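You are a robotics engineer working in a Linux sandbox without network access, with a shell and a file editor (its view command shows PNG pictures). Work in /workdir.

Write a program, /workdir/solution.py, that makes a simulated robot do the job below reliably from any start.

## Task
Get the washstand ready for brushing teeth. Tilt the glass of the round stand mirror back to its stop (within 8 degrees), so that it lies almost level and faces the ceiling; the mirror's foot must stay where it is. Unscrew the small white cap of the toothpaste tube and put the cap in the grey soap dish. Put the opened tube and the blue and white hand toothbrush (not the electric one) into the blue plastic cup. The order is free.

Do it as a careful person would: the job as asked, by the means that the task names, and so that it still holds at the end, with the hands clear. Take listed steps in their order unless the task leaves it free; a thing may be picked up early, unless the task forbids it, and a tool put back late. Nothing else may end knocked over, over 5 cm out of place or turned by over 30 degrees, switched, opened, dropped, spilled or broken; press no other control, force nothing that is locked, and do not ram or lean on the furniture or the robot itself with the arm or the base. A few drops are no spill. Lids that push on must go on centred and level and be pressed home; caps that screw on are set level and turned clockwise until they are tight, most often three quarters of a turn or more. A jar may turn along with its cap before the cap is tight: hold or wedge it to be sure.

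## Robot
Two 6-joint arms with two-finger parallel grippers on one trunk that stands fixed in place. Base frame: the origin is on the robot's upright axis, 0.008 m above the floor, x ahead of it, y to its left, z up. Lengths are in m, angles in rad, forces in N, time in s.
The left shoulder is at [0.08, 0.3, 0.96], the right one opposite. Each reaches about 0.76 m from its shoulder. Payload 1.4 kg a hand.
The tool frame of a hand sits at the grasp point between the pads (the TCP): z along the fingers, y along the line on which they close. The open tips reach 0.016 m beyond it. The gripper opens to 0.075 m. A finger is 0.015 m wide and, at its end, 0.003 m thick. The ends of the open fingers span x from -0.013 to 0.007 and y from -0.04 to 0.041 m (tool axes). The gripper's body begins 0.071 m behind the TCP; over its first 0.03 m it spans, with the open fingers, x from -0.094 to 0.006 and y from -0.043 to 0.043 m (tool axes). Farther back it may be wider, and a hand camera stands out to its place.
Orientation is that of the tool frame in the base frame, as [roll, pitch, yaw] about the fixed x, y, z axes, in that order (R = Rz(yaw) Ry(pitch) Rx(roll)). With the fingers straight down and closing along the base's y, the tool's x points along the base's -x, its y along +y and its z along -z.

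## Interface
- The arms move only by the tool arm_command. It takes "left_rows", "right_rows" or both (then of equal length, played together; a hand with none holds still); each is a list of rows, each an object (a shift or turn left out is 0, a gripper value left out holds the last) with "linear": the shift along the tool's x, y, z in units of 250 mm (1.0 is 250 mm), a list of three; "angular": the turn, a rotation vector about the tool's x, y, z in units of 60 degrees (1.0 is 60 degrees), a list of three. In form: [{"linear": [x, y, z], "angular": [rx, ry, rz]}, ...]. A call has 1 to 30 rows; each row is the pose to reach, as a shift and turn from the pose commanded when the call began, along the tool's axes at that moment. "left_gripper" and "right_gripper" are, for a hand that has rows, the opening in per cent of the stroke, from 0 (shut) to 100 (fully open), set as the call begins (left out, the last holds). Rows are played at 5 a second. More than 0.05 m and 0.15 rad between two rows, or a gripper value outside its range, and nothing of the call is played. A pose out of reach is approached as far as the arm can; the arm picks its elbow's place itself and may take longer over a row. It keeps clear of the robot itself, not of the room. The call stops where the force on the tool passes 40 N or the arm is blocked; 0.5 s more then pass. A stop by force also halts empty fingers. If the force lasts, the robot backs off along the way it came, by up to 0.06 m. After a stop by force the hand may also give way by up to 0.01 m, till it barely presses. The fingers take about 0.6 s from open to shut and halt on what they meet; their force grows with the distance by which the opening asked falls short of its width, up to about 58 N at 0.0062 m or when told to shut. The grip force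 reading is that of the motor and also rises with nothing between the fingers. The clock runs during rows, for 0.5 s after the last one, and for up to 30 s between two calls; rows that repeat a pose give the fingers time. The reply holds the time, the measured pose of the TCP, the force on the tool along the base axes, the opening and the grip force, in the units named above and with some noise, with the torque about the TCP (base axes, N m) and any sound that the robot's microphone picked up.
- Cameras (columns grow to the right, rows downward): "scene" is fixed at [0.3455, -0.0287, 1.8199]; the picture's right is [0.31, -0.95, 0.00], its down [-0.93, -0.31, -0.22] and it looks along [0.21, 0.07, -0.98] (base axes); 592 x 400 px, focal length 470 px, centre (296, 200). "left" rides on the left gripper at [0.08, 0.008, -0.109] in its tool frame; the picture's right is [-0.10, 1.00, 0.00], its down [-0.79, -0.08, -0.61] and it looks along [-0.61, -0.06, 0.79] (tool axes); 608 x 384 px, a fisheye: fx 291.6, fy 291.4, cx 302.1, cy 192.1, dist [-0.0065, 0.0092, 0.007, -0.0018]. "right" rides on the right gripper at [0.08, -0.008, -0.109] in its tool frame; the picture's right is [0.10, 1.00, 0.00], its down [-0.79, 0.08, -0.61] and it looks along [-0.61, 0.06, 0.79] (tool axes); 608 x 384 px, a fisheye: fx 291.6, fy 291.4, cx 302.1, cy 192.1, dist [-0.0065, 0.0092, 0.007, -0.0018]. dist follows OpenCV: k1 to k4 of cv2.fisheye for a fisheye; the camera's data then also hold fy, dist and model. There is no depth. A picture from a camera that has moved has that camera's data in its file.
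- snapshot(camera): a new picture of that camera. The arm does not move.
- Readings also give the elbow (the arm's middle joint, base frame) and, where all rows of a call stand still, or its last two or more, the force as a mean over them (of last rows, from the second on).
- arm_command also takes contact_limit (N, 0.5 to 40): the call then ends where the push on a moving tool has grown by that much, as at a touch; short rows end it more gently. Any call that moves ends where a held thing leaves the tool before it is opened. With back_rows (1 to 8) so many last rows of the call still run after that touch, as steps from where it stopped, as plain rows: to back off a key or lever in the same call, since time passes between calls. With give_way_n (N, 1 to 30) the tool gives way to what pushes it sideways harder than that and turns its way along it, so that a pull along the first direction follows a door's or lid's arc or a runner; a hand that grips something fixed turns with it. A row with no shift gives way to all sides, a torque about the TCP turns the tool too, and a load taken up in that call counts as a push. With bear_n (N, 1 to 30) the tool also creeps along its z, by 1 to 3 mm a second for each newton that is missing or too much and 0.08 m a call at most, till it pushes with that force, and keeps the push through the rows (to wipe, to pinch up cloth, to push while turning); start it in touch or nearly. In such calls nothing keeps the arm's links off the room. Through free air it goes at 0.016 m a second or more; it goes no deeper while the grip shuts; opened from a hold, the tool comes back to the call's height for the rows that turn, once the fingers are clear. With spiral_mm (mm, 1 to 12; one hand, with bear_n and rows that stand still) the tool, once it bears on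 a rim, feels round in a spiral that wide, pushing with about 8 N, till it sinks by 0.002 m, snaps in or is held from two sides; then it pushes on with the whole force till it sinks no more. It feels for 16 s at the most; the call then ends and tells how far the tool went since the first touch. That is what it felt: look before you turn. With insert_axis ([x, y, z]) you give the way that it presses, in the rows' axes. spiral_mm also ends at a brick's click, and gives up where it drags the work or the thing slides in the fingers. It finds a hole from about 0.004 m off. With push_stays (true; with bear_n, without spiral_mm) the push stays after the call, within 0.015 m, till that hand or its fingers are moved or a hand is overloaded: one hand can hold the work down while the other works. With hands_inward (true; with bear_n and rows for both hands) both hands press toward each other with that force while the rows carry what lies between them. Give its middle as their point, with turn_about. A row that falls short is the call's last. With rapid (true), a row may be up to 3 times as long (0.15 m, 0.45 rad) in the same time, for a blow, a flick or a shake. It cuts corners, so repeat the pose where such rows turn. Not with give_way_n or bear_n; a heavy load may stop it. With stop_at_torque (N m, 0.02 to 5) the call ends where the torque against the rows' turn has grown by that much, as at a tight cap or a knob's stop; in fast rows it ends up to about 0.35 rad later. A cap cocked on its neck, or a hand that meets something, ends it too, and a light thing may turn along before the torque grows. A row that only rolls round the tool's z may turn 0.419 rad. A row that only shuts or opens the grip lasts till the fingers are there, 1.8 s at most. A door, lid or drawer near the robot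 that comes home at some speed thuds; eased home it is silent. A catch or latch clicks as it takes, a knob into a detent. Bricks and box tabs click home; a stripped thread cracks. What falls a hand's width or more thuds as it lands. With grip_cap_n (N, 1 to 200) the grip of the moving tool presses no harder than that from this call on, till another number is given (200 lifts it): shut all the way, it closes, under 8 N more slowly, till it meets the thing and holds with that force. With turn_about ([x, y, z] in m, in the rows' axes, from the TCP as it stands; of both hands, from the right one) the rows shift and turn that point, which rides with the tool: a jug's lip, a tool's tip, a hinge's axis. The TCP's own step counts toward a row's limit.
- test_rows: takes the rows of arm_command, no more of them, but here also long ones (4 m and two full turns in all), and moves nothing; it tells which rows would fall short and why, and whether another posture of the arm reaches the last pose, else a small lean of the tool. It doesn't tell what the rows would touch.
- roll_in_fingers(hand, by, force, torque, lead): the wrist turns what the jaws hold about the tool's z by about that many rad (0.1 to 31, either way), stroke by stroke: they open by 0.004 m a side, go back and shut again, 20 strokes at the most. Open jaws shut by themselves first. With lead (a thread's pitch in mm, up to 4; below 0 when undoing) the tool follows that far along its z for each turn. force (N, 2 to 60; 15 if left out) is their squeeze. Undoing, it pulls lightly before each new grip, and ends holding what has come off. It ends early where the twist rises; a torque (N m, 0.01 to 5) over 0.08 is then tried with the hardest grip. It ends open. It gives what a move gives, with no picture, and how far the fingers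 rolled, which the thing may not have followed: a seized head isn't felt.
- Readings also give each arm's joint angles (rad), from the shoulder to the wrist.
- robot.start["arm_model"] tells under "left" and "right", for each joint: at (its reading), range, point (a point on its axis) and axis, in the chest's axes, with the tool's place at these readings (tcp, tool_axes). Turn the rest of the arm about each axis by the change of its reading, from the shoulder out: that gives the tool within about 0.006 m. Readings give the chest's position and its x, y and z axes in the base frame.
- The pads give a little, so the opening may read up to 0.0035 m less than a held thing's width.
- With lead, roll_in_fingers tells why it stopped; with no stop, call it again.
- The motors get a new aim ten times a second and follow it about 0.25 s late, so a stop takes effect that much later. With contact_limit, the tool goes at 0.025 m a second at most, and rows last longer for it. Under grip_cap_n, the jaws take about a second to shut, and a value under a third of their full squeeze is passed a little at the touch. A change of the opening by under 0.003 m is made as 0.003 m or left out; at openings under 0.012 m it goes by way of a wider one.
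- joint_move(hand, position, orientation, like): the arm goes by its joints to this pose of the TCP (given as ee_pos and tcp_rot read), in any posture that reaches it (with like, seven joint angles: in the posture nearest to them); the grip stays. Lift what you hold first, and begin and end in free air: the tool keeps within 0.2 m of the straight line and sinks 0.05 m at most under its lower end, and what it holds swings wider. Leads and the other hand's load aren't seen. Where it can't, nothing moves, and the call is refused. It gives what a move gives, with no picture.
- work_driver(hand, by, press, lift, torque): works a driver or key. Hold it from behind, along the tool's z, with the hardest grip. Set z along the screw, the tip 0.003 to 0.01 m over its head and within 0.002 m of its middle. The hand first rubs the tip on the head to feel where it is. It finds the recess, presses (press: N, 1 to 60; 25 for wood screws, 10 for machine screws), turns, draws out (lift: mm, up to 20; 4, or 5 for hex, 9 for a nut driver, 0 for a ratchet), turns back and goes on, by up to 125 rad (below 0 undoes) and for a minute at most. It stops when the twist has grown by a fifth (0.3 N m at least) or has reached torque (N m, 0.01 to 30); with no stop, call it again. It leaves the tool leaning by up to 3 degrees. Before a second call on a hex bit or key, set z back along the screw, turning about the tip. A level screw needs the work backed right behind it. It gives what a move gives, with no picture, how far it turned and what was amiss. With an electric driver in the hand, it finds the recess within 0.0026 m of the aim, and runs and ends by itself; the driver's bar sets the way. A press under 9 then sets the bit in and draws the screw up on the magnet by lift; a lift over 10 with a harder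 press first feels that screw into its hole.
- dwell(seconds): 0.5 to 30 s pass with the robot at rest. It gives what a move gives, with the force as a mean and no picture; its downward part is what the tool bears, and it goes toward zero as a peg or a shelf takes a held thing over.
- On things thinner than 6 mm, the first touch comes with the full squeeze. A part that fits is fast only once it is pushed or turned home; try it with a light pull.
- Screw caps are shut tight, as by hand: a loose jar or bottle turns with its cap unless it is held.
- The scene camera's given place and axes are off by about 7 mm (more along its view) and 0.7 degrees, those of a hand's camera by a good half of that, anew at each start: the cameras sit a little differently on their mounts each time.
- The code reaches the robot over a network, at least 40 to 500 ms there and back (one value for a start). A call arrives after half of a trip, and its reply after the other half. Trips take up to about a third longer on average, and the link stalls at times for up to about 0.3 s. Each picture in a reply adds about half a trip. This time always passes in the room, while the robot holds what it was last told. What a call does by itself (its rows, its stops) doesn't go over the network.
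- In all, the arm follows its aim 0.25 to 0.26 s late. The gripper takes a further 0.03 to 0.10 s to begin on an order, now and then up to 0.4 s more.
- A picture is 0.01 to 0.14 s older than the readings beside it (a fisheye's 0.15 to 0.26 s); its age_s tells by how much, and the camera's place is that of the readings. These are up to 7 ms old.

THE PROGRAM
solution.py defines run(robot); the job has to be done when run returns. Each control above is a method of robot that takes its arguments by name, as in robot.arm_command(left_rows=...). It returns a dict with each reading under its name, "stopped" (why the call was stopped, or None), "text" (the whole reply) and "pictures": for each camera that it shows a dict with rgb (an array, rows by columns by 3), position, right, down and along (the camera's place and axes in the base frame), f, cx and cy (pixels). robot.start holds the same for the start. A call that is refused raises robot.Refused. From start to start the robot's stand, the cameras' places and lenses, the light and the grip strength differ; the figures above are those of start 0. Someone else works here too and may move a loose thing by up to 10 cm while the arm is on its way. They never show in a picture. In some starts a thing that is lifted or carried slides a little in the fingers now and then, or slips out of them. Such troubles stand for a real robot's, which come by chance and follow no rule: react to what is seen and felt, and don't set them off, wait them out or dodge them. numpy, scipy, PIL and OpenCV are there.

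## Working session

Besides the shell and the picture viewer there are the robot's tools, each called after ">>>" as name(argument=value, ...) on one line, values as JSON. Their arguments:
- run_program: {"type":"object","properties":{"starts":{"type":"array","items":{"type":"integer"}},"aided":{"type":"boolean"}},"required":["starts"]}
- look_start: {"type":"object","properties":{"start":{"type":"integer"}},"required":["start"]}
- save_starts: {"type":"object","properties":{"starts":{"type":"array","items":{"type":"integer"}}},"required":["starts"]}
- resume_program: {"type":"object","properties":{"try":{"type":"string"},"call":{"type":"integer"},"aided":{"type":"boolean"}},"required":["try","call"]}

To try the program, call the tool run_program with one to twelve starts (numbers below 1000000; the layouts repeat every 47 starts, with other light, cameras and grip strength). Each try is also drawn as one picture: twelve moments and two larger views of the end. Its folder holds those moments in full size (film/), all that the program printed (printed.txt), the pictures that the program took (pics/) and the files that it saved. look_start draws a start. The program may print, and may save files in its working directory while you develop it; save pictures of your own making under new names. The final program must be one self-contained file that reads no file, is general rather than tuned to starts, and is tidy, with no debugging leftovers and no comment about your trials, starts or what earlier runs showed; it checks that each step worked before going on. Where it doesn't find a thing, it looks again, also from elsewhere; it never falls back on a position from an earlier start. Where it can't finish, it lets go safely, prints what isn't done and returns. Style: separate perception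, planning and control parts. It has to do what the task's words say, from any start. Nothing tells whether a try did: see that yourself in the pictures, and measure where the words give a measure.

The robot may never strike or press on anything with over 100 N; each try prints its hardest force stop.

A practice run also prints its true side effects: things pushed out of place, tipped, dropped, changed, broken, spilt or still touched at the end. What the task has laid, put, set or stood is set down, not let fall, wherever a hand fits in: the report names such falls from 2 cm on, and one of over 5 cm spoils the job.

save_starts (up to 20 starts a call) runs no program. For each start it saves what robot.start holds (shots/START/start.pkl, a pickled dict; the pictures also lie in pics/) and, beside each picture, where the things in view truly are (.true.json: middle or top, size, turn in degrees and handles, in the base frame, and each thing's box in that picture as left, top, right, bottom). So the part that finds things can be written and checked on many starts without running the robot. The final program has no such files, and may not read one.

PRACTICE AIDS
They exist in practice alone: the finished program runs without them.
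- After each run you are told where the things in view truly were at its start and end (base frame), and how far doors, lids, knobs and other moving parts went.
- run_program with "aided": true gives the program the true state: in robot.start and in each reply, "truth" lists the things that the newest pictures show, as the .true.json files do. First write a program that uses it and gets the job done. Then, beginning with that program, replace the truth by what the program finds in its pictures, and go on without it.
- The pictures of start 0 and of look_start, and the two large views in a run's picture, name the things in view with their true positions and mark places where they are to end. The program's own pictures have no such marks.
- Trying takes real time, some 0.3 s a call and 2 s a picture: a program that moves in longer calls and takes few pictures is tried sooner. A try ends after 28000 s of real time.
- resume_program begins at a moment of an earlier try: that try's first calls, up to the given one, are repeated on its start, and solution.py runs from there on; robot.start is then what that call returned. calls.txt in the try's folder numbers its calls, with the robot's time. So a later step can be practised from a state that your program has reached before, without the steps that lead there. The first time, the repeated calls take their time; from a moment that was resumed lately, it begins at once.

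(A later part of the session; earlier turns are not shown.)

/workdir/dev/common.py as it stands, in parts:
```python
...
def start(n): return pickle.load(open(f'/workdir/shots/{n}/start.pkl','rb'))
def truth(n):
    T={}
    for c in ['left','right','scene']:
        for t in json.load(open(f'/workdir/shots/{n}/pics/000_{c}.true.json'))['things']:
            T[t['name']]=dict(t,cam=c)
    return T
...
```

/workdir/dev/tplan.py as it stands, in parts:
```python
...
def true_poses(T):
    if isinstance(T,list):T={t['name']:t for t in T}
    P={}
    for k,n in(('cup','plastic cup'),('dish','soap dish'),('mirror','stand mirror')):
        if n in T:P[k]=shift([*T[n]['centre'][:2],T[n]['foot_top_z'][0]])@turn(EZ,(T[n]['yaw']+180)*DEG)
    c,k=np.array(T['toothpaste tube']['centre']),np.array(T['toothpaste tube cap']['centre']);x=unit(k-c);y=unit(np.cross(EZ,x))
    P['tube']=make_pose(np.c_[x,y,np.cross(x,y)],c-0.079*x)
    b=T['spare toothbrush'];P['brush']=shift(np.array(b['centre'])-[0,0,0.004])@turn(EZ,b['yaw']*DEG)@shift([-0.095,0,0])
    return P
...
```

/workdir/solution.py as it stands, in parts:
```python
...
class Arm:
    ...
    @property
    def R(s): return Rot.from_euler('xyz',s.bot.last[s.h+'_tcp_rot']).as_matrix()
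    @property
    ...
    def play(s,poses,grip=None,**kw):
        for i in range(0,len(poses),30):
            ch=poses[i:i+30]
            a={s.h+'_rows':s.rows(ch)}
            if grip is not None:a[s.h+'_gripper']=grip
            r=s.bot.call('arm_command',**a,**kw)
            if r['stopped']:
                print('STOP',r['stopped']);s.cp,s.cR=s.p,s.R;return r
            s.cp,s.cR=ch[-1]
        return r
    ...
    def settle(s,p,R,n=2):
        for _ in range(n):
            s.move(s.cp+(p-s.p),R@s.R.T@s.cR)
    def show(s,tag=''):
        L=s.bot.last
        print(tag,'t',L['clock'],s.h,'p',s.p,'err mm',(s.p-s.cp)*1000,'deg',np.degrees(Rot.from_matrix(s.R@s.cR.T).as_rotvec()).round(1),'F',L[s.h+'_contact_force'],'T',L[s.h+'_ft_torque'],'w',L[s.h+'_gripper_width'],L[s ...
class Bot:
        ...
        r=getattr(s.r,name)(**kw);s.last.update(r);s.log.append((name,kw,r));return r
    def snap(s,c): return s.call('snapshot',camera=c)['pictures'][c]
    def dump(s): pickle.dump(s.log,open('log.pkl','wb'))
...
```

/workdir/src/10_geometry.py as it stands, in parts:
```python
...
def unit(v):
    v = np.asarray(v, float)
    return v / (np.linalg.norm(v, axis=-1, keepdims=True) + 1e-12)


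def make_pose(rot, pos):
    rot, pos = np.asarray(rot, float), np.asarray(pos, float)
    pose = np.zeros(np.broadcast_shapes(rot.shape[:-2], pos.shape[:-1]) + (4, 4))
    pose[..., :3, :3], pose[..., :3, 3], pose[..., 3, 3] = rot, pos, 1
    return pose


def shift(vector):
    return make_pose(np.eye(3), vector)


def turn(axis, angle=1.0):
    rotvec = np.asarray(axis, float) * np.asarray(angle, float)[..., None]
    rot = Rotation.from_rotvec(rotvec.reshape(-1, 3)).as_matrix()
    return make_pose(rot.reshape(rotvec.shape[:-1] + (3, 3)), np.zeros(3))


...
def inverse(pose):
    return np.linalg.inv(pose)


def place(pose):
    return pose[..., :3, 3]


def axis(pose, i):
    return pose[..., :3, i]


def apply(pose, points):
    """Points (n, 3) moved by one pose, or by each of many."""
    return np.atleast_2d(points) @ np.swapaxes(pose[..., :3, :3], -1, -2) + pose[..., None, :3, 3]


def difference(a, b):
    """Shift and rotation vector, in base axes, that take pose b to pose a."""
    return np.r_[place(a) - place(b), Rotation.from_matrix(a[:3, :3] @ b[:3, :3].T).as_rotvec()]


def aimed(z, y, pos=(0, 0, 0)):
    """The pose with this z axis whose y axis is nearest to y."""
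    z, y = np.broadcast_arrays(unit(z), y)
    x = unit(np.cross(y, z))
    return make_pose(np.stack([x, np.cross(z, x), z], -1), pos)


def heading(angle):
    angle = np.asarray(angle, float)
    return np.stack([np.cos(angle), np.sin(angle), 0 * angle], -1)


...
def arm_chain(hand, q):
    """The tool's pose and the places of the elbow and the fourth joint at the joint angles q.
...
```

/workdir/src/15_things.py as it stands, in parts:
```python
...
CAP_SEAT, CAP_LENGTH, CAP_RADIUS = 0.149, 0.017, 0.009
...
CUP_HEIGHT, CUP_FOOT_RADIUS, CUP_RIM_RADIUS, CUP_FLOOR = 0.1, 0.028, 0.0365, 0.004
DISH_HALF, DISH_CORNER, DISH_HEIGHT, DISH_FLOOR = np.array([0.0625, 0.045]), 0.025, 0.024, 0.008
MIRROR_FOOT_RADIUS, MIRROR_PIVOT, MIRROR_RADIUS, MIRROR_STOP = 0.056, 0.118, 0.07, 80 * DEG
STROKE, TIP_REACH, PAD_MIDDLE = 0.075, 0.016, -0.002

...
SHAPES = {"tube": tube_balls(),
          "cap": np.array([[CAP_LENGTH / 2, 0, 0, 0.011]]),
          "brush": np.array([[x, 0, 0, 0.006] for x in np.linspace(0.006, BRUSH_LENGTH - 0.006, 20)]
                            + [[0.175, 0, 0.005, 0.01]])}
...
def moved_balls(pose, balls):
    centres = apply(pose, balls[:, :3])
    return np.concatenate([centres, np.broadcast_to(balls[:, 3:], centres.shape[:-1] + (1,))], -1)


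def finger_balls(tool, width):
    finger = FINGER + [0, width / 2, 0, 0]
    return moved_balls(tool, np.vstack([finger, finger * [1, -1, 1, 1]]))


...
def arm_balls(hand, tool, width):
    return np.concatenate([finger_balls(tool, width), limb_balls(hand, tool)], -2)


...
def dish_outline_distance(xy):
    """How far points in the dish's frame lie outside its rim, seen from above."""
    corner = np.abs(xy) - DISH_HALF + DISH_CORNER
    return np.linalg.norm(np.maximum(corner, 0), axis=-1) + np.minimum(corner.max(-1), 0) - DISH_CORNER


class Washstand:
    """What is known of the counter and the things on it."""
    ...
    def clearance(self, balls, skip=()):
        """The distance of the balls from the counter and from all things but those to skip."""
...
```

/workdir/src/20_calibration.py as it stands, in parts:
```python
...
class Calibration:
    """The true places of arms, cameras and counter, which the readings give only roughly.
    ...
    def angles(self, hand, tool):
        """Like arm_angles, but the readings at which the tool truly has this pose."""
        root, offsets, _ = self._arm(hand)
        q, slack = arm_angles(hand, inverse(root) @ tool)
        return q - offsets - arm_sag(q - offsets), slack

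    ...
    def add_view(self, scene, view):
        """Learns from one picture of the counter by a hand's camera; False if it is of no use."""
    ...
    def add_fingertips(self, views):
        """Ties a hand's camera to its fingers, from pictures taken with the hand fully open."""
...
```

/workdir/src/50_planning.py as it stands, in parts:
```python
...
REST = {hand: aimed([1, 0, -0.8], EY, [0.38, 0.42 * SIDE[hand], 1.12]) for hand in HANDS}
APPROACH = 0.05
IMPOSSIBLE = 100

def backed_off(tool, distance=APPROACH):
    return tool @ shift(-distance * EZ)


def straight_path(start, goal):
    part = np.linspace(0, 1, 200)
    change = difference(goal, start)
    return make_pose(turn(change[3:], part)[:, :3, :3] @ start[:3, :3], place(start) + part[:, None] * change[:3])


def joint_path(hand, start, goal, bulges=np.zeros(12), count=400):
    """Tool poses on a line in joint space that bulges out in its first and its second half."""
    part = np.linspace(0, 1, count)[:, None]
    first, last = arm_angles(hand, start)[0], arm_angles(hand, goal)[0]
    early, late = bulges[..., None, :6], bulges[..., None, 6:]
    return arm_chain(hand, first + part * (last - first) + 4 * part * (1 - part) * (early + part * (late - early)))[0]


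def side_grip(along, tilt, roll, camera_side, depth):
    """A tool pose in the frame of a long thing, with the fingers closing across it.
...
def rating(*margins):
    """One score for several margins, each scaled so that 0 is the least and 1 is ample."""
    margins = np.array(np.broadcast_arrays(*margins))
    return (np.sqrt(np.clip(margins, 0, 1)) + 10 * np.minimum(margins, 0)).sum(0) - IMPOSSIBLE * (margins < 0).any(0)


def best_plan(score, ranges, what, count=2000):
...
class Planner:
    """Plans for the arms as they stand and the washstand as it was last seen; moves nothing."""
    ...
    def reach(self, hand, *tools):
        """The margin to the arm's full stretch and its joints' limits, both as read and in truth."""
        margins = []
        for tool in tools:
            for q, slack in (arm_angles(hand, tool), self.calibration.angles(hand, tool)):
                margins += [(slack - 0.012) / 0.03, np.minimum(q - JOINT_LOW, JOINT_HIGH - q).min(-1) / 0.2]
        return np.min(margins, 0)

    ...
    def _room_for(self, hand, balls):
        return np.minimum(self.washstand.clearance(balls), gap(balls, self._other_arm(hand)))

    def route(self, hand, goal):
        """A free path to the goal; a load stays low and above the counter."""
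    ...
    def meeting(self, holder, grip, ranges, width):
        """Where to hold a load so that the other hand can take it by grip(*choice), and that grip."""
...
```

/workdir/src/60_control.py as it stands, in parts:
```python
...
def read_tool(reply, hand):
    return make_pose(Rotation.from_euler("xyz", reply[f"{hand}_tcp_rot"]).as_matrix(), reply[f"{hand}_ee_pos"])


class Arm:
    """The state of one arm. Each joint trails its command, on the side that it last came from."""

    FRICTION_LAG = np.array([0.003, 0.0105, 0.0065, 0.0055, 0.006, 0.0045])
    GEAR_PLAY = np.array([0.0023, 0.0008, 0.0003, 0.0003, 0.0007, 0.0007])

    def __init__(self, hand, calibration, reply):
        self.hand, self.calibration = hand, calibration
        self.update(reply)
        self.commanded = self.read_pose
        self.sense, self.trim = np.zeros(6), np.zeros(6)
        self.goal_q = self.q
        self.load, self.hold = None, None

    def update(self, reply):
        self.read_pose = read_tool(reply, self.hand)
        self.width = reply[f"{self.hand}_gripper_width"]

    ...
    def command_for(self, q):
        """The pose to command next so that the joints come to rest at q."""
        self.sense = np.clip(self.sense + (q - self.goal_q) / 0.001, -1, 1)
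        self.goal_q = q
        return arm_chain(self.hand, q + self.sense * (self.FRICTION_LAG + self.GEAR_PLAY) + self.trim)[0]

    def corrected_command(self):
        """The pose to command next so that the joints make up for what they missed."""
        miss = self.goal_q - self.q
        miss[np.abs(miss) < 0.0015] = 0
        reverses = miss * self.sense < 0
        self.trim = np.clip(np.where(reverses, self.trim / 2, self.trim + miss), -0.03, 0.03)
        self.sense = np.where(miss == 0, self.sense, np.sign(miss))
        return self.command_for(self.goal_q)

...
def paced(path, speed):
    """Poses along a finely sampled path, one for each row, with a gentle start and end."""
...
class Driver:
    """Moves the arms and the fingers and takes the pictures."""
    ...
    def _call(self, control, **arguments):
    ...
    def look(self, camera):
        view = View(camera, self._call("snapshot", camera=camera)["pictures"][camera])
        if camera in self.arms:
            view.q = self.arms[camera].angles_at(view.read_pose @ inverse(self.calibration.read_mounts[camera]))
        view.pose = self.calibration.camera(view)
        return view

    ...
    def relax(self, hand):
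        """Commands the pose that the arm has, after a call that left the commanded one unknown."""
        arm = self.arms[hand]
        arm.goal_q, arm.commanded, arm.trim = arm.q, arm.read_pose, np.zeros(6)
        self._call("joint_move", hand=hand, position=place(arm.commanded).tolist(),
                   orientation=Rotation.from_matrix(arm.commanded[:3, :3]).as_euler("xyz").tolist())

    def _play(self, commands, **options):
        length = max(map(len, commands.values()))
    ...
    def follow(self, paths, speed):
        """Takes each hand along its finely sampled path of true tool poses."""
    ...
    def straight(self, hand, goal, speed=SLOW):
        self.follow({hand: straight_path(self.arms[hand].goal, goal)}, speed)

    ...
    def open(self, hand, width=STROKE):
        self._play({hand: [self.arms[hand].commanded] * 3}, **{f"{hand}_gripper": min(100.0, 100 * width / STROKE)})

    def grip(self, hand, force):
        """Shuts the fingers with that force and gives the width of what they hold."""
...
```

```bash
cd /workdir; python3 - <<'E'
p='src/50_planning.py';s=open(p).read()
s=s.replace('''APPROACH = 0.05
''','''RAISED = {hand: aimed([0.3, 0, -1], EY, [0.38, 0.3 * SIDE[hand], 0.98]) for hand in HANDS}
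SURVEY_ANGLES = np.array([[-0.3, 0.5, 1.2, 1.2, 0.7, 0.8], [0.3, 0.0, 1.9, 0.3, 1.1, 1.6], [0.0, 0.1, 1.8, 0.5, 0.8, 0.9],
                          [-0.3, 0.5, 1.1, 1.2, 1.1, 1.4], [0.4, 0.4, 1.0, 1.2, 1.7, 0.8], [0.6, 0.2, 1.5, 1.0, 2.2, 0.8],
                          [0.5, 0.1, 1.3, 1.2, 1.8, 0.3], [0.3, 0.4, 1.3, 0.7, 1.2, -1.6]])
SURVEY = {"right": arm_chain("right", SURVEY_ANGLES)[0],
          "left": arm_chain("left", SURVEY_ANGLES[::-1] * [-1, 1, 1, 1, -1, -1] + [0, 0, 0, 0, np.pi, 0])[0]}
APPROACH = 0.05
''')
s=s.rstrip()+'''

    def mirror_stroke(self, press):
        """Tool poses that push the glass to its stop with the fingertips and then `press` farther."""
        pivot = self.washstand.poses["mirror"] @ shift(MIRROR_PIVOT * EZ)
        tilts = np.r_[np.full(30, self.washstand.mirror_tilt), np.linspace(self.washstand.mirror_tilt, MIRROR_STOP, 80),
                      np.full(10, MIRROR_STOP)]
        off_glass = MIRROR_HALF_THICKNESS + np.r_[np.linspace(0.04, 0, 30), np.zeros(80), np.linspace(0, -press, 10)]

        def tools(lean, yaw, radius, rows):
            tips = pivot @ turn(EY, tilts[rows, None]) @ shift(-off_glass[rows, None, None] * EX + radius[:, None] * EZ)
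            attitude = pivot @ turn(EZ, yaw) @ turn(EY, -lean) @ aimed(-EZ, EY)
            return make_pose(attitude[:, :3, :3], place(tips)) @ shift([-0.005, 0, -TIP_REACH])

        def score(trials):
            lean, yaw, radius = trials.T
            value = rating(self.reach("left", *tools(lean, yaw, radius, [0, 30, 70, -1])))
            return value - (lean - 45 * DEG)**2 - yaw**2 + 20 * radius

        choice = best_plan(score, [(35 * DEG, 55 * DEG), (-0.5, 0.5), (0.035, 0.05)], "to reach the mirror")
        return tools(*choice[:, None], slice(None))[:, 0]

    def lay_in_dish(self, hand):
        """The tool pose that sets the cap down on the floor of the dish."""
        arm, dish = self.arms[hand], self.washstand.poses["dish"]
        ring = CAP_RADIUS * np.roll(heading(np.arange(12) * np.pi / 6), 1, axis=1)
        rims = apply(arm.hold, np.vstack([ring, ring + CAP_LENGTH * EX]))
        lowest = np.vstack([np.c_[rims, np.zeros(len(rims))], finger_balls(np.eye(4), arm.width + 0.012)])

        def tools(x, y, yaw, lean, roll):
            tool = shift(apply(dish, np.stack([x, y, 0 * x], -1))) @ turn(EZ, yaw) @ turn(EY, -lean) @ aimed(-EZ, EY)
            tool = tool @ turn(EZ, roll) @ shift(-rims.mean(0))
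            balls = moved_balls(tool, lowest)
            return shift((dish[2, 3] + DISH_FLOOR - (balls[..., 2] - balls[..., 3]).min(-1))[:, None] * EZ) @ tool

        def score(trials):
            tool = tools(*trials.T)
            way = np.array([tool, shift(APPROACH * EZ) @ tool])
            room = self._room_for(hand, arm_balls(hand, way, arm.width + 0.012)).min(0)
            value = rating(self.reach(hand, *way), (room - 0.003) / 0.015, (-dish_outline_distance(trials[:, :2]) - 0.02) / 0.025)
            return value - trials[:, 3]**2

        ranges = [(-0.045, 0.045), (-0.025, 0.025), (-1.5, 1.5), (0, 55 * DEG), (-1.5, 1.5)]
        return tools(*best_plan(score, ranges, "to reach the dish")[:, None])[0]

    def stand_in_cup(self, hand):
        """Tool poses above the cup, with the load standing on the cup's floor, and backed off from it."""
        arm, cup = self.arms[hand], self.washstand.poses["cup"]
        shape = SHAPES[arm.load]

        def tools(foot_x, foot_y, rim_x, rim_y, yaw):
            foot = np.stack([foot_x, foot_y, 0 * yaw + CUP_FLOOR], -1)
            along = np.stack([rim_x, rim_y, 0 * yaw + CUP_HEIGHT], -1) - foot
            standing = aimed(along, heading(yaw), place(cup) + foot) @ turn(EY, -np.pi / 2)
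            poses = np.array([standing @ shift(out * EX) for out in np.linspace(CUP_HEIGHT + 0.02, 0, 5)])
            way = poses @ inverse(arm.hold)
            return poses, np.array([way[0], way[-1], backed_off(way[-1])])

        def score(trials):
            poses, way = tools(*trials.T)
            load = moved_balls(poses, shape)
            from_wall = self.washstand.clearance(load, set(self.washstand.poses) - {"cup"} | {"counter"}).min(0)
            from_others = self.washstand.clearance(load, ("counter", "cup")).min(0)
            room = self._room_for(hand, arm_balls(hand, way, arm.width + 0.02)).min(0)
            value = rating(self.reach(hand, *way), (from_wall - 0.002) / 0.005, (from_others + 0.002) / 0.012, (room - 0.002) / 0.012)
            return value + 20 * np.hypot(trials[:, 2], trials[:, 3]) - 20 * np.hypot(trials[:, 0], trials[:, 1])

        ranges = [(-0.02, 0.02)] * 2 + [(-0.028, 0.028)] * 2 + [(-np.pi, np.pi)]
        return tools(*best_plan(score, ranges, f"to stand the {arm.load} in the cup", count=4000))[1]


'''
open(p,'w').write(s)
p='src/15_things.py';s=open(p).read()
s=s.replace("STROKE, TIP","MIRROR_HALF_THICKNESS = 0.005\nSTROKE, TIP")
open(p,'w').write(s)
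E
cat > dev/wrap.py <<'E'


import pickle as _pk, traceback as _tb
np.set_printoptions(precision=4,suppress=True,linewidth=170)
class _Log:
    def __init__(s,r): s.r=r;s.start=r.start;s.Refused=r.Refused;s.log=[('start',{},r.start)];s.last=dict(r.start);s.T={t['name']:t for t in r.start.get('truth',[])}
    def __getattr__(s,n):
        def f(**kw):
            r=getattr(s.r,n)(**kw);s.log.append((n,kw,r));s.last.update(r);s.T.update({t['name']:t for t in r.get('truth',[])});return r
        return f
    def note(s,k,v): s.log.append(('note',{k:v},{}))
_run=run
_look=Driver.look
def _look2(s,c):
    v=_look(s,c);s.robot.log[-1][1].update(pose=v.pose,q=v.q,tools={h:a.tool for h,a in s.arms.items()},errors=s.calibration.errors.copy(),loads={h:(a.load,a.hold,a.width) for h,a in s.arms.items()});v.index=len(s.robot.log)-1;return v
Driver.look=_look2
def run(robot):
    global LOG
    LOG=_Log(robot)
    try:_run(LOG)
    except Exception: print(_tb.format_exc()[-1500:])
    finally:_pk.dump(LOG.log,open('log.pkl','wb'))
E
cat > dev/ex3.py <<'E'
def run(robot):
    d=Driver(robot);cal=d.calibration;A=d.arms;L,R=A['left'],A['right']
    def show(t,h):
        l=robot.last;print(len(robot.log),t,'t%.0f'%l['clock'],(difference(A[h].tool,A[h].goal)*1000).round(1),'F',l[h+'_contact_force'],'w',l[h+'_gripper_width'],l[h+'_grasp_force'])
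    def tr(*names):
        d.look('scene');print('   ',[(n[-4:],robot.T[n]['centre'],robot.T[n].get('yaw'),robot.T[n].get('tilt'),robot.T[n].get('now')) for n in names])
    TU,CA,BR,CU='toothpaste tube','toothpaste tube cap','spare toothbrush','plastic cup'
    def true_poses():
        d.look('scene');T=robot.T;P={}
        for k,n in(('cup',CU),('dish','soap dish'),('mirror','stand mirror')):P[k]=shift([*T[n]['centre'][:2],cal.counter])@turn(EZ,(T[n]['yaw']+180)*DEG)
        c,k=np.array(T[TU]['centre']),np.array(T[CA]['centre']);x=unit(k-c);y=unit(np.cross(EZ,x))
        P['tube']=make_pose(np.c_[x,y,np.cross(x,y)],c-0.079*x)
        b=T[BR];P['brush']=shift(np.array(b['centre'])-[0,0,0.004])@turn(EZ,b['yaw']*DEG)@shift([-0.095,0,0])
        return P
    def go(h,T): d.follow({h:pl.route(h,T)},d.CARRY if A[h].load else d.FAST)
    def both(): d.look('left');d.look('right')
    d.follow({h:straight_path(A[h].goal,RAISED[h]) for h in HANDS},d.CARRY)
    d.follow({h:joint_path(h,A[h].goal,REST[h]) for h in HANDS},d.FAST)
    sc=d.look('scene');V=[]
    for k in range(8):
        d.follow({h:joint_path(h,A[h].goal,SURVEY[h][k]) for h in HANDS},d.FAST);V+=[d.look(h) for h in HANDS]
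    d.follow({h:joint_path(h,A[h].goal,REST[h]) for h in HANDS},d.FAST)
    print([int(cal.add_view(sc,v)) for v in V],cal.counter)
    for h in HANDS:cal.add_fingertips([v for v in V if v.camera==h])
    W=Washstand(cal.counter);W.poses=P=true_poses();pl=Planner(cal,A,W)
    W.edge_distances=((MAP_XY-place(P['mirror'])[:2])@axis(P['mirror'],0)[:2]+0.16).astype(np.float32)
    st=pl.mirror_stroke(0.004);d.open('left',0.02);go('left',st[0]);show('m0','left');d.settle('left');show('m0','left');d.look('left')
    for a,b in((0,91),(90,101),(100,120)):
        d.follow({'left':st[a:b]},0.02);show('m','left');tr('tilting mirror glass','stand mirror')
    d.settle('left');show('m','left');tr('tilting mirror glass','stand mirror')
    d.straight('left',shift([-0.03,0,0.05])@L.goal);d.look('left');W.mirror_tilt=MIRROR_STOP;go('left',REST['left']);d.look('left')
    def pick(name,grips,w,force):
        d.open('right',w)
        for _ in range(3):
            W.poses[name]=p=true_poses()[name]
            T=pl.pick('right',name,grips,w);go('right',shift(APPROACH*EZ)@T);show('pre','right');d.settle('right');show('pre','right');d.look('right')
            if np.abs(true_poses()[name]-p).max()>0.02:print('MOVED');continue
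            d.straight('right',shift(0.01*EZ)@T);d.settle('right');d.straight('right',T);show('at','right');d.settle('right');show('at','right');d.look('right')
            if np.abs(true_poses()[name]-p).max()>0.02:print('MOVED2');d.straight('right',shift(APPROACH*EZ)@T);continue
            break
        d.grip('right',force);show('grip','right');d.look('right');R.load=name;R.hold=inverse(R.tool)@W.poses.pop(name)
        d.straight('right',shift(APPROACH*EZ)@T);show('up','right');d.look('right')
    def meet(h,grip,ranges,w,force,fix):
        o=OTHER[h];T,g=pl.meeting(h,grip,ranges,w);go(h,T);d.settle(h);d.open(o,w)
        go(o,backed_off(A[h].tool@A[h].hold@g));d.settle(o);both();Pt=true_poses()['tube'];P=A[h].tool@A[h].hold
        if fix:
            y=unit(np.cross(axis(P,2),axis(Pt,0)));P2=make_pose(np.c_[axis(Pt,0),y,np.cross(axis(Pt,0),y)],place(Pt));print('   hold err',(difference(inverse(P)@P2,np.eye(4))*1000).round(1));P=P2;A[h].hold=inverse(A[h].tool)@P
        d.straight(o,P@g);d.settle(o);show('meet',o);both();d.grip(o,force);show('grip',o);show('held',h);both()
    def swap(h):
        o=OTHER[h];A[o].load,A[o].hold=A[h].load,inverse(A[o].tool)@A[h].tool@A[h].hold;A[h].load=None
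        d.open(h,A[h].width+0.02);d.straight(h,backed_off(A[h].goal));both();show('swapped',o);tr(TU,CA);go(h,REST[h])
    pick('tube',[(0.12,0.125),(0,50*DEG),(1,1)],0.045,20);tr(TU,CA)
    meet('right',lambda a,t,r,c:side_grip(a,t,np.sign(r)*np.pi/2,c,0),[(0.06,0.07),(-0.2,0.5),(-1,1),(-1,1)],0.04,25,1);swap('right')
    meet('left',cap_grip,[(-np.pi,np.pi)],0.04,15,1);tr(TU,CA)
    for k in range(3):
        r=d._call('roll_in_fingers',hand='right',by=-8,force=20,lead=-2.0);print([l for l in r['text'].split('\n') if not l.startswith(('left_','right_','chest'))],r['stopped'],[k for k in r if not k.startswith(('left_','right_','chest'))]);show('roll','right');show('held','left');both();tr(TU,CA)
        if R.width<0.021:break
    d.relax('right');show('relax','right')
    R.load='cap';R.hold=shift([0,0,0.018])@turn(EY,np.pi/2)
    d.straight('right',backed_off(R.goal),0.02);show('off','right');both();tr(TU,CA)
    W.poses['dish']=true_poses()['dish']
    T=pl.lay_in_dish('right');go('right',shift(APPROACH*EZ)@T);d.settle('right');d.look('right');tr('soap dish');d.straight('right',T);d.settle('right');show('dish','right');tr(CA)
    d.open('right',R.width+0.012);R.load=None;d.straight('right',shift(APPROACH*EZ)@T);d.look('right');tr(CA);go('right',REST['right'])
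    meet('left',lambda a,t,r:side_grip(a,t,np.round(r)*np.pi/2,-1,0.003),[(0.12,0.125),(0.2,0.4),(-0.5,3.5)],0.045,20,0);swap('left')
    def cup(name):
        W.poses['cup']=true_poses()['cup']
        a,b,c=pl.stand_in_cup('right');go('right',a);d.settle('right');both();tr(name,CU);d.straight('right',b);d.settle('right');show('in','right');both();tr(name,CU)
        W.poses[R.load]=R.tool@R.hold;d.open('right',R.width+0.02);R.load=None;d.straight('right',c);both();tr(name,CU);go('right',REST['right']);both();tr(name,CU)
    cup(TU)
    pick('brush',[(0.115,0.12),(-0.44,-0.3),(-1,-1)],0.03,20);tr(BR);cup(BR)
E
cat > build.sh <<'E'
#!/bin/bash
cd /workdir; cat src/[0-8]*.py "$@" > solution.py; python3 -c "import ast;ast.parse(open('solution.py').read())"
E
chmod +x build.sh; ./build.sh dev/ex3.py dev/wrap.py
cat > dev/fake.py <<'E'
# kinematic stand-in for the robot, to catch plain errors before a run
import sys;from common import *
ns={};exec(compile(open('/workdir/solution.py').read(),'solution.py','exec'),ns);globals().update({k:v for k,v in ns.items() if k!='start'})
class Fake:
    class Refused(Exception):pass
    def __init__(s,n):
        s.start=dict(start(n),truth=list(truth(n).values()));s.T={h:read_tool(s.start,h) for h in HANDS};s.w={h:0.075 for h in HANDS};s.t=0
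    def reply(s):
        r=dict(s.start,stopped=None,clock=s.t)
        for h in HANDS:r.update({h+'_ee_pos':place(s.T[h]),h+'_tcp_rot':Rotation.from_matrix(s.T[h][:3,:3]).as_euler('xyz'),h+'_gripper_width':s.w[h]})
        return r
    def arm_command(s,**k):
        for h in HANDS:
            T0=s.T[h];assert len(k.get(h+'_rows',[]))<=30
            for r in k.get(h+'_rows',[]):
                T=T0@make_pose(Rotation.from_rotvec(np.array(r['angular'])*np.pi/3).as_matrix(),np.array(r['linear'])*.25);e=np.linalg.norm(difference(T,s.T[h]).reshape(2,3),axis=1);assert e[0]<0.05 and e[1]<0.15,e;s.T[h]=T;s.t+=0.2
            if h+'_gripper' in k:s.w[h]=max(0.017,k[h+'_gripper']*0.00075)
        s.t+=0.5;return s.reply()
    def snapshot(s,camera):return {'pictures':s.start['pictures']}
    def __getattr__(s,n):return lambda **k:s.reply()
n=int(sys.argv[1])
def av(s,*a):s.errors[6]=truth(n)['plastic cup']['foot_top_z'][0]-0.78;return True
Calibration.add_view=av;Calibration.add_fingertips=av;os.chdir('/tmp');run(Fake(n))
E
cd dev; time python3 fake.py 1 | cut -c1-150 | tail -22
```

```text
200 meet t236 [  0.9  -0.6   7.1   6.7 -12.    3.3] F [-1.0, -0.4, -0.5] w 0.045 0.2
204 grip t238 [  0.9  -0.6   7.1   6.7 -12.    3.3] F [-1.0, -0.4, -0.5] w 0.017 0.2
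204 held t238 [ 0.3 -0.9 -5.1  2.5 10.1 -4. ] F [-0.7, 0.0, -0.3] w 0.017 0.0
210 swapped t242 [  0.9  -0.6   7.1   6.7 -12.    3.3] F [-1.0, -0.4, -0.5] w 0.017 0.2
    [('tube', [0.569, -0.099, 0.776], 161.0, 86, None), (' cap', [0.544, -0.173, 0.781], 161.0, 86, None)]
    [('tube', [0.569, -0.099, 0.776], 161.0, 86, None), (' cup', [0.604, -0.348, 0.82], 174.0, 0, None)]
228 in t266 [  2.7  -0.7   6.7   4.  -15.    3. ] F [-1.0, -0.4, -0.5] w 0.017 0.2
    [('tube', [0.569, -0.099, 0.776], 161.0, 86, None), (' cup', [0.604, -0.348, 0.82], 174.0, 0, None)]
    [('tube', [0.569, -0.099, 0.776], 161.0, 86, None), (' cup', [0.604, -0.348, 0.82], 174.0, 0, None)]
    [('tube', [0.569, -0.099, 0.776], 161.0, 86, None), (' cup', [0.604, -0.348, 0.82], 174.0, 0, None)]
243 pre t279 [ 2.   0.6 -3.1 -5.7 -0.7 -1.7] F [-1.0, -0.4, -0.5] w 0.03 0.2
248 pre t283 [-2.  -0.6  3.1  5.7  0.6  1.6] F [-1.0, -0.4, -0.5] w 0.03 0.2
257 at t291 [-3.   0.1 -6.2 -6.7 12.1 -1.6] F [-1.0, -0.4, -0.5] w 0.03 0.2
262 at t296 [  2.9  -0.1   6.2   6.7 -12.2   1.7] F [-1.0, -0.4, -0.5] w 0.03 0.2
266 grip t298 [  2.9  -0.1   6.2   6.7 -12.2   1.7] F [-1.0, -0.4, -0.5] w 0.017 0.2
268 up t301 [  2.2  -0.2   6.3   6.7 -12.2   1.7] F [-1.0, -0.4, -0.5] w 0.017 0.2
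    [('rush', [0.483, -0.154, 0.779], -96.0, 0, None)]
    [('rush', [0.483, -0.154, 0.779], -96.0, 0, None), (' cup', [0.604, -0.348, 0.82], 174.0, 0, None)]
286 in t320 [ 2.1  0.3  6.2 -2.1 -8.  -3.8] F [-1.0, -0.4, -0.5] w 0.017 0.2
    [('rush', [0.483, -0.154, 0.779], -96.0, 0, None), (' cup', [0.604, -0.348, 0.82], 174.0, 0, None)]
    [('rush', [0.483, -0.154, 0.779], -96.0, 0, None), (' cup', [0.604, -0.348, 0.82], 174.0, 0, None)]
    [('rush', [0.483, -0.154, 0.779], -96.0, 0, None), (' cup', [0.604, -0.348, 0.82], 174.0, 0, None)]
real	0m35.039s
user	0m29.902s
sys	0m5.148s
```

```bash
cd /workdir; python3 - <<'E'
p='src/60_control.py';s=open(p).read()
s=s.replace("self.sense, self.trim = np.zeros(6), np.zeros(6)","self.sense, self.lag, self.trim = np.zeros(6), self.FRICTION_LAG, np.zeros(6)")
s=s.replace("FRICTION_LAG = np.array([0.003, 0.0105, 0.0065, 0.0055, 0.006, 0.0045])","FRICTION_LAG = np.array([0.005, 0.011, 0.0065, 0.0055, 0.0065, 0.005])")
s=s.replace('''        self.goal_q = q
        return arm_chain(self.hand, q + self.sense * (self.FRICTION_LAG + self.GEAR_PLAY) + self.trim)[0]''','''        kept = np.exp(-np.abs(q - self.goal_q).max() / 0.3)
        self.lag, self.trim = self.FRICTION_LAG + kept * (self.lag - self.FRICTION_LAG), kept * self.trim
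        self.goal_q = q
        return arm_chain(self.hand, q + self.sense * self.lag + self.trim)[0]''')
s=s.replace('''        reverses = miss * self.sense < 0
        self.trim = np.clip(np.where(reverses, self.trim / 2, self.trim + miss), -0.03, 0.03)
''','''        self.trim = np.clip(self.trim + miss / 2, -0.025, 0.025)
        self.lag = np.clip(self.lag + self.sense * miss / 2, 0, 0.025)
''')
s=s.replace('''            arm = self.arms[hand]
            commands[hand] = []
            for q in self.calibration.angles(hand, paced(path, speed))[0]:
                arm.trim = arm.trim * np.exp(-np.abs(q - arm.goal_q).max() / 0.2)
                commands[hand].append(arm.command_for(q))
''','''            angles, _ = self.calibration.angles(hand, paced(path, speed))
            commands[hand] = [self.arms[hand].command_for(q) for q in angles]
''')
open(p,'w').write(s)
E
./build.sh dev/ex3.py dev/wrap.py
```

```text
(no output)
```

>>> run_program(starts=[1], aided=true)

```text
start 1: the program ran to its end; ended at 577 s after 252 calls; force stops 0; side effects: toothpaste on the floor; soap dish was pushed out of place; picture: runs/006_start1/film.png
truly, at the start (base frame, m): tilting mirror glass middle [0.617, 0.164, 0.888], turned to 0.0 degrees (shut 0.0, open 80.0); spare toothbrush middle [0.483, -0.154, 0.779], turned -96.0 degrees; plastic cup middle [0.604, -0.348, 0.82], turned 174.0 degrees; toothpaste tube middle [0.569, -0.099, 0.776], turned 161.0 degrees; toothpaste tube cap middle [0.544, -0.173, 0.781], turned 161.0 degrees; soap dish middle [0.628, -0.209, 0.782], turned 174.0 degrees; stand mirror middle [0.617, 0.164, 0.83], turned 174.0 degrees; friday lid middle [0.763, -0.334, 0.796], turned to -0.0 degrees (shut 0.0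, open 115.0); saturday lid middle [0.76, -0.364, 0.796], turned to -0.0 degrees (shut 0.0, open 115.0); thursday lid middle [0.766, -0.304, 0.796], turned to -0.0 degrees (shut 0.0, open 115.0); sunday lid middle [0.757, -0.394, 0.796], turned to -0.0 degrees (shut 0.0, open 115.0); wednesday lid middle [0.769, -0.275, 0.796], turned to -0.0 degrees (shut 0.0, open 115.0); weekly pill box middle [0.769, -0.305, 0.782], turned 174.0 degrees; tuesday lid middle [0.772, -0.245, 0.796], turned to -0.0 degrees (shut 0.0, open 115.0); right top drawer middle [0.616, -0.499, 0.623], slid to 0.0 (shut 0.0, open 0.38); nail brush middle [0.717, -0.51, 0.787], turned -166.0 degrees
truly, at the end (base frame, m): tilting mirror glass middle [0.617, 0.164, 0.888], turned to 80.0 degrees (shut 0.0, open 80.0); spare toothbrush middle [0.583, -0.336, 0.867], turned 144.0 degrees; plastic cup middle [0.604, -0.348, 0.82], turned 174.0 degrees; toothpaste tube middle [0.227, 0.149, 0.034], turned 135.0 degrees
truly, parts that move: tilting mirror glass turns from 0 (shut) to 80 (open) degrees: 0 at the start, 0 to 80 on the way, 80 at the end; friday lid turns from 0 (shut) to 115 (open) degrees: -0 at the start, -0 to -0 on the way, -0 at the end; saturday lid turns from 0 (shut) to 115 (open) degrees: -0 at the start, -0 to -0 on the way, -0 at the end; thursday lid turns from 0 (shut) to 115 (open) degrees: -0 at the start, -0 to -0 on the way, -0 at the end; sunday lid turns from 0 (shut) to 115 (open) degrees: -0 at the start, -0 to -0 on the way, -0 at the end; wednesday lid turns from 0 (shut) to 115 (open) degrees: -0 at the start, -0 to -0 on the way, -0 at the end; tuesday lid turns from 0 (shut) to 115 (open) degrees: -0 at the start, -0 to -0 on the way, -0 at the end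; right top drawer slides from 0 (shut) to 380 (open) mm: 0 at the start, 0 to 0 on the way, 0 at the end
one), (' cap', [0.472, -0.197, 0.86], -164.0, 75, None)]
145 relax t410 [-0.  -0.2 -0.   2.7  0.3  0.6] F [0.2, -0.4, 0.1] w 0.0152 16.9
146 off t414 [-0.5  0.2 -1.6  1.1  8.  -4.4] F [0.1, 1.6, -3.2] w 0.0 0.1
    [('tube', [0.514, -0.143, 0.842], 125.0, 75, None), (' cap', [0.466, -0.203, 0.862], -169.0, 75, None)]
    [('dish', [0.628, -0.209, 0.782], 174.0, 0, None)]
157 dish t430 [-0.1 -0.1 -0.9 -0.9  3.5 -2.5] F [0.3, -0.7, 1.6] w 0.0 0.1
    [(' cap', [0.535, -0.215, 0.799], 110.0, 116, None)]
    [(' cap', [0.535, -0.215, 0.799], 110.0, 116, None)]
178 meet t468 [ 0.1 -0.3  0.8 -3.8 -2.4  0.7] F [-2.7, 0.2, 1.4] w 0.045 0.1
182 grip t474 [ 0.2 -0.4  0.9 -3.9 -4.2 -0.2] F [-2.0, -1.0, 1.4] w 0.0004 0.1
182 held t474 [ 0.3  0.2  0.2 -2.  -0.4 -0.5] F [2.5, -1.4, -2.5] w 0.0068 41.5
188 swapped t479 [ 0.2 -0.4  0.9 -3.9 -4.2 -0.2] F [-2.9, -0.7, 1.0] w 0.0004 0.1
    [('tube', [0.226, 0.148, 0.035], 135.0, 58, None), (' cap', [0.603, -0.162, 0.847], 65.0, 116, None)]
    [('tube', [0.227, 0.148, 0.034], 135.0, 58, None), (' cup', [0.604, -0.348, 0.82], 174.0, 0, None)]
202 in t510 [  0.6   0.4   2.1   0.9 -10.7   0.7] F [3.8, -0.7, 0.5] w 0.0004 0.1
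    [('tube', [0.227, 0.148, 0.034], 135.0, 58, None), (' cup', [0.604, -0.348, 0.82], 174.0, 0, None)]
    [('tube', [0.227, 0.148, 0.034], 135.0, 58, None), (' cup', [0.604, -0.348, 0.82], 174.0, 0, None)]
    [('tube', [0.227, 0.148, 0.034], 135.0, 58, None), (' cup', [0.604, -0.348, 0.82], 174.0, 0, None)]
217 pre t531 [-0.3  0.2 -0.5  1.1 -0.7 -3.3] F [0.0, 0.1, 1.2] w 0.0304 0.1
217 pre t531 [-0.3  0.2 -0.5  1.1 -0.7 -3.3] F [0.0, 0.1, 1.2] w 0.0304 0.1
221 at t535 [-1.5  0.9  0.6  1.1 -0.8 -2.8] F [1.0, -0.1, 1.7] w 0.0304 0.1
225 at t540 [ 0.2 -0.9 -0.2 -1.7 -1.5  2.4] F [3.7, -1.1, -1.1] w 0.0304 0.0
229 grip t545 [-1.1 -0.1  0.1 -0.7 -1.7  2.4] F [2.7, -0.4, -0.2] w 0.0094 33.9
231 up t548 [-1.4  0.4 -1.9 -0.3  1.   2.7] F [0.1, -0.2, -1.6] w 0.0094 33.5
    [('rush', [0.452, -0.152, 0.824], -100.0, 174, None)]
    [('rush', [0.599, -0.335, 0.989], 125.0, 86, None), (' cup', [0.604, -0.348, 0.82], 174.0, 0, None)]
241 in t566 [-0.7 -0.5 -0.1 -1.4  4.6  1.3] F [1.7, 1.0, 1.9] w 0.0094 33.9
    [('rush', [0.6, -0.344, 0.869], 121.0, 86, None), (' cup', [0.604, -0.348, 0.82], 174.0, 0, None)]
    [('rush', [0.583, -0.336, 0.867], 144.0, 75, None), (' cup', [0.604, -0.348, 0.82], 174.0, 0, None)]
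    [('rush', [0.583, -0.336, 0.867], 144.0, 75, None), (' cup', [0.604, -0.348, 0.82], 174.0, 0, None)]
```

```bash
cd /workdir/runs/006_start1; head -48 printed.txt | cut -c1-420
```

```text
[1, 1, 1, 1, 1, 1, 1, 1, 1, 1, 1, 1, 1, 1, 1, 1] 0.7720549962375163
32 m0 t67 [-0.7 -1.3  1.1  1.   5.7  4. ] F [-4.0, 1.9, 0.9] w 0.0202 0.1
36 m0 t72 [ 0.2  0.7  0.1 -3.3  1.1  1.3] F [-5.5, 1.7, -0.5] w 0.0202 0.1
38 m t78 [-0.1 -0.9  2.  -3.   2.3  0.6] F [-11.5, 2.0, -0.8] w 0.02 0.0
    [('lass', [0.617, 0.164, 0.888], None, None, 55.6), ('rror', [0.617, 0.164, 0.83], 174.0, 0, None)]
40 m t80 [ 0.2 -1.   3.5 -4.3  0.5 -0.9] F [-7.8, 0.7, -0.4] w 0.0202 0.0
    [('lass', [0.617, 0.164, 0.888], None, None, 64.5), ('rror', [0.617, 0.164, 0.83], 174.0, 0, None)]
42 m t82 [  1.1  -1.4   5.8  -8.5 -13.8   0.4] F [-4.5, 0.6, 0.9] w 0.0202 0.0
    [('lass', [0.617, 0.164, 0.888], None, None, 76.2), ('rror', [0.617, 0.164, 0.83], 174.0, 0, None)]
48 m t88 [ 1.2 -0.9  2.  -2.1 -7.8 -1.1] F [2.6, -1.2, -0.7] w 0.02 0.1
    [('lass', [0.617, 0.164, 0.888], None, None, 80.0), ('rror', [0.617, 0.164, 0.83], 174.0, 0, None)]
56 pre t104 [-3.3 -0.5  0.2 -4.   5.3  1. ] F [-11.1, -3.5, -0.2] w 0.045 0.0
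61 pre t110 [ 1.5  0.1  1.5  5.6  0.  -0.5] F [-6.0, -1.8, 1.3] w 0.045 0.1
70 at t120 [ 0.1  0.8  0.6  0.3 -1.6 -0.4] F [4.8, 1.5, 1.5] w 0.045 0.1
75 at t125 [ 0.1  0.3  1.9  1.9  0.9 -1.7] F [-6.1, -2.4, 0.0] w 0.045 0.0
79 grip t131 [ 0.   0.3  1.9  2.5  2.7 -4.9] F [-5.4, -0.8, 0.7] w 0.0194 16.7
81 up t134 [-2.2  0.  -5.6 -0.5 15.2 -4.5] F [-1.0, -1.5, -2.8] w 0.0194 16.1
    [('tube', [0.568, -0.1, 0.819], 162.0, 86, None), (' cap', [0.544, -0.175, 0.824], 162.0, 86, None)]
   hold err [-0.5  0.7  2.5 -0.   7.4 10.1]
93 meet t154 [ 0.2  0.4  0.6 -1.9  3.2 -0.1] F [1.0, -0.9, 1.7] w 0.04 0.1
97 grip t160 [ 0.1  0.9 -1.5 -6.1  2.9  1.2] F [-2.8, 0.7, 1.4] w 0.0083 21.4
97 held t160 [-0.1  0.1  0.  -1.7 -2.3  0.2] F [-0.3, -0.2, -0.6] w 0.0211 19.4
103 swapped t165 [-1.1  2.1 -3.4  0.5 11.5 -0.6] F [-2.9, 1.3, 0.4] w 0.0068 41.7
    [('tube', [0.526, -0.081, 0.833], 150.0, 104, None), (' cap', [0.476, -0.139, 0.814], 150.0, 104, None)]
   hold err [  0.4   2.4  -1.4  -0.   -0.2 -16. ]
125 meet t200 [-0.7  0.2  0.5  0.1  2.1 -1.3] F [-1.3, 0.8, 1.6] w 0.0411 0.0
129 grip t206 [-0.7 -0.6  0.9 -1.6 -0.4 -1.3] F [-2.4, 0.9, 2.0] w 0.017 15.1
129 held t206 [-0.   0.6 -0.4  2.6 -2.   2.6] F [2.7, -0.4, -3.2] w 0.0068 41.7
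    [('tube', [0.521, -0.138, 0.844], 122.0, 73, None), (' cap', [0.473, -0.195, 0.867], 122.0, 73, None)]
['clock: 285.8', 'fingers rolled: -2.496', 'strokes: 5'] None ['stopped', 'text', 'clock', 'fingers rolled', 'strokes', 'truth', 'pictures']
133 roll t286 [   -0.9    10.6    -6.1 -1820.5 -2130.2   813.7] F [0.1, 0.3, 0.7] w 0.075 0.1
133 held t286 [-0.1  2.7 -2.8 15.   2.4  6.5] F [0.1, -0.1, 0.2] w 0.0068 41.7
    [('tube', [0.519, -0.137, 0.842], 123.0, 74, None), (' cap', [0.471, -0.197, 0.863], -163.0, 74, None)]
['clock: 356.6', 'fingers rolled: -0.035', 'strokes: 2'] None ['stopped', 'text', 'clock', 'fingers rolled', 'strokes', 'truth', 'pictures']
137 roll t357 [    4.9    22.6   -13.  -1910.4 -2190.8   793. ] F [-0.8, -0.2, 0.3] w 0.075 0.1
137 held t357 [ 0.1  3.  -3.6 19.7  3.5  7.2] F [0.1, 0.3, 0.1] w 0.0068 41.4
    [('tube', [0.519, -0.137, 0.841], 125.0, 75, None), (' cap', [0.472, -0.197, 0.862], -164.0, 75, None)]
['clock: 408.3', 'fingers rolled: 0.0', 'strokes: 0', 'stopped: the grip shut on nothing'] the grip shut on nothing ['stopped', 'text', 'clock', 'fingers rolled', 'strokes', 'truth', 'pictures']
141 roll t408 [    8.     31.4   -14.9 -1946.7 -2207.1   768.6] F [-0.9, 0.3, -1.5] w 0.0152 16.9
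141 held t408 [ 0.1  3.3 -4.  21.3  2.3  8.3] F [0.7, 0.1, -0.1] w 0.0069 41.8
    [('tube', [0.519, -0.137, 0.84], 126.0, 75, None), (' cap', [0.472, -0.197, 0.86], -164.0, 75, None)]
145 relax t410 [-0.  -0.2 -0.   2.7  0.3  0.6] F [0.2, -0.4, 0.1] w 0.0152 16.9
146 off t414 [-0.5  0.2 -1.6  1.1  8.  -4.4] F [0.1, 1.6, -3.2] w 0.0 0.1
    [('tube', [0.514, -0.143, 0.842], 125.0, 75, None), (' cap', [0.466, -0.203, 0.862], -169.0, 75, None)]
    [('dish', [0.628, -0.209, 0.782], 174.0, 0, None)]
157 dish t430 [-0.1 -0.1 -0.9 -0.9  3.5 -2.5] F [0.3, -0.7, 1.6] w 0.0 0.1
    [(' cap', [0.535, -0.215, 0.799], 110.0, 116, None)]
    [(' cap', [0.535, -0.215, 0.799], 110.0, 116, None)]
```

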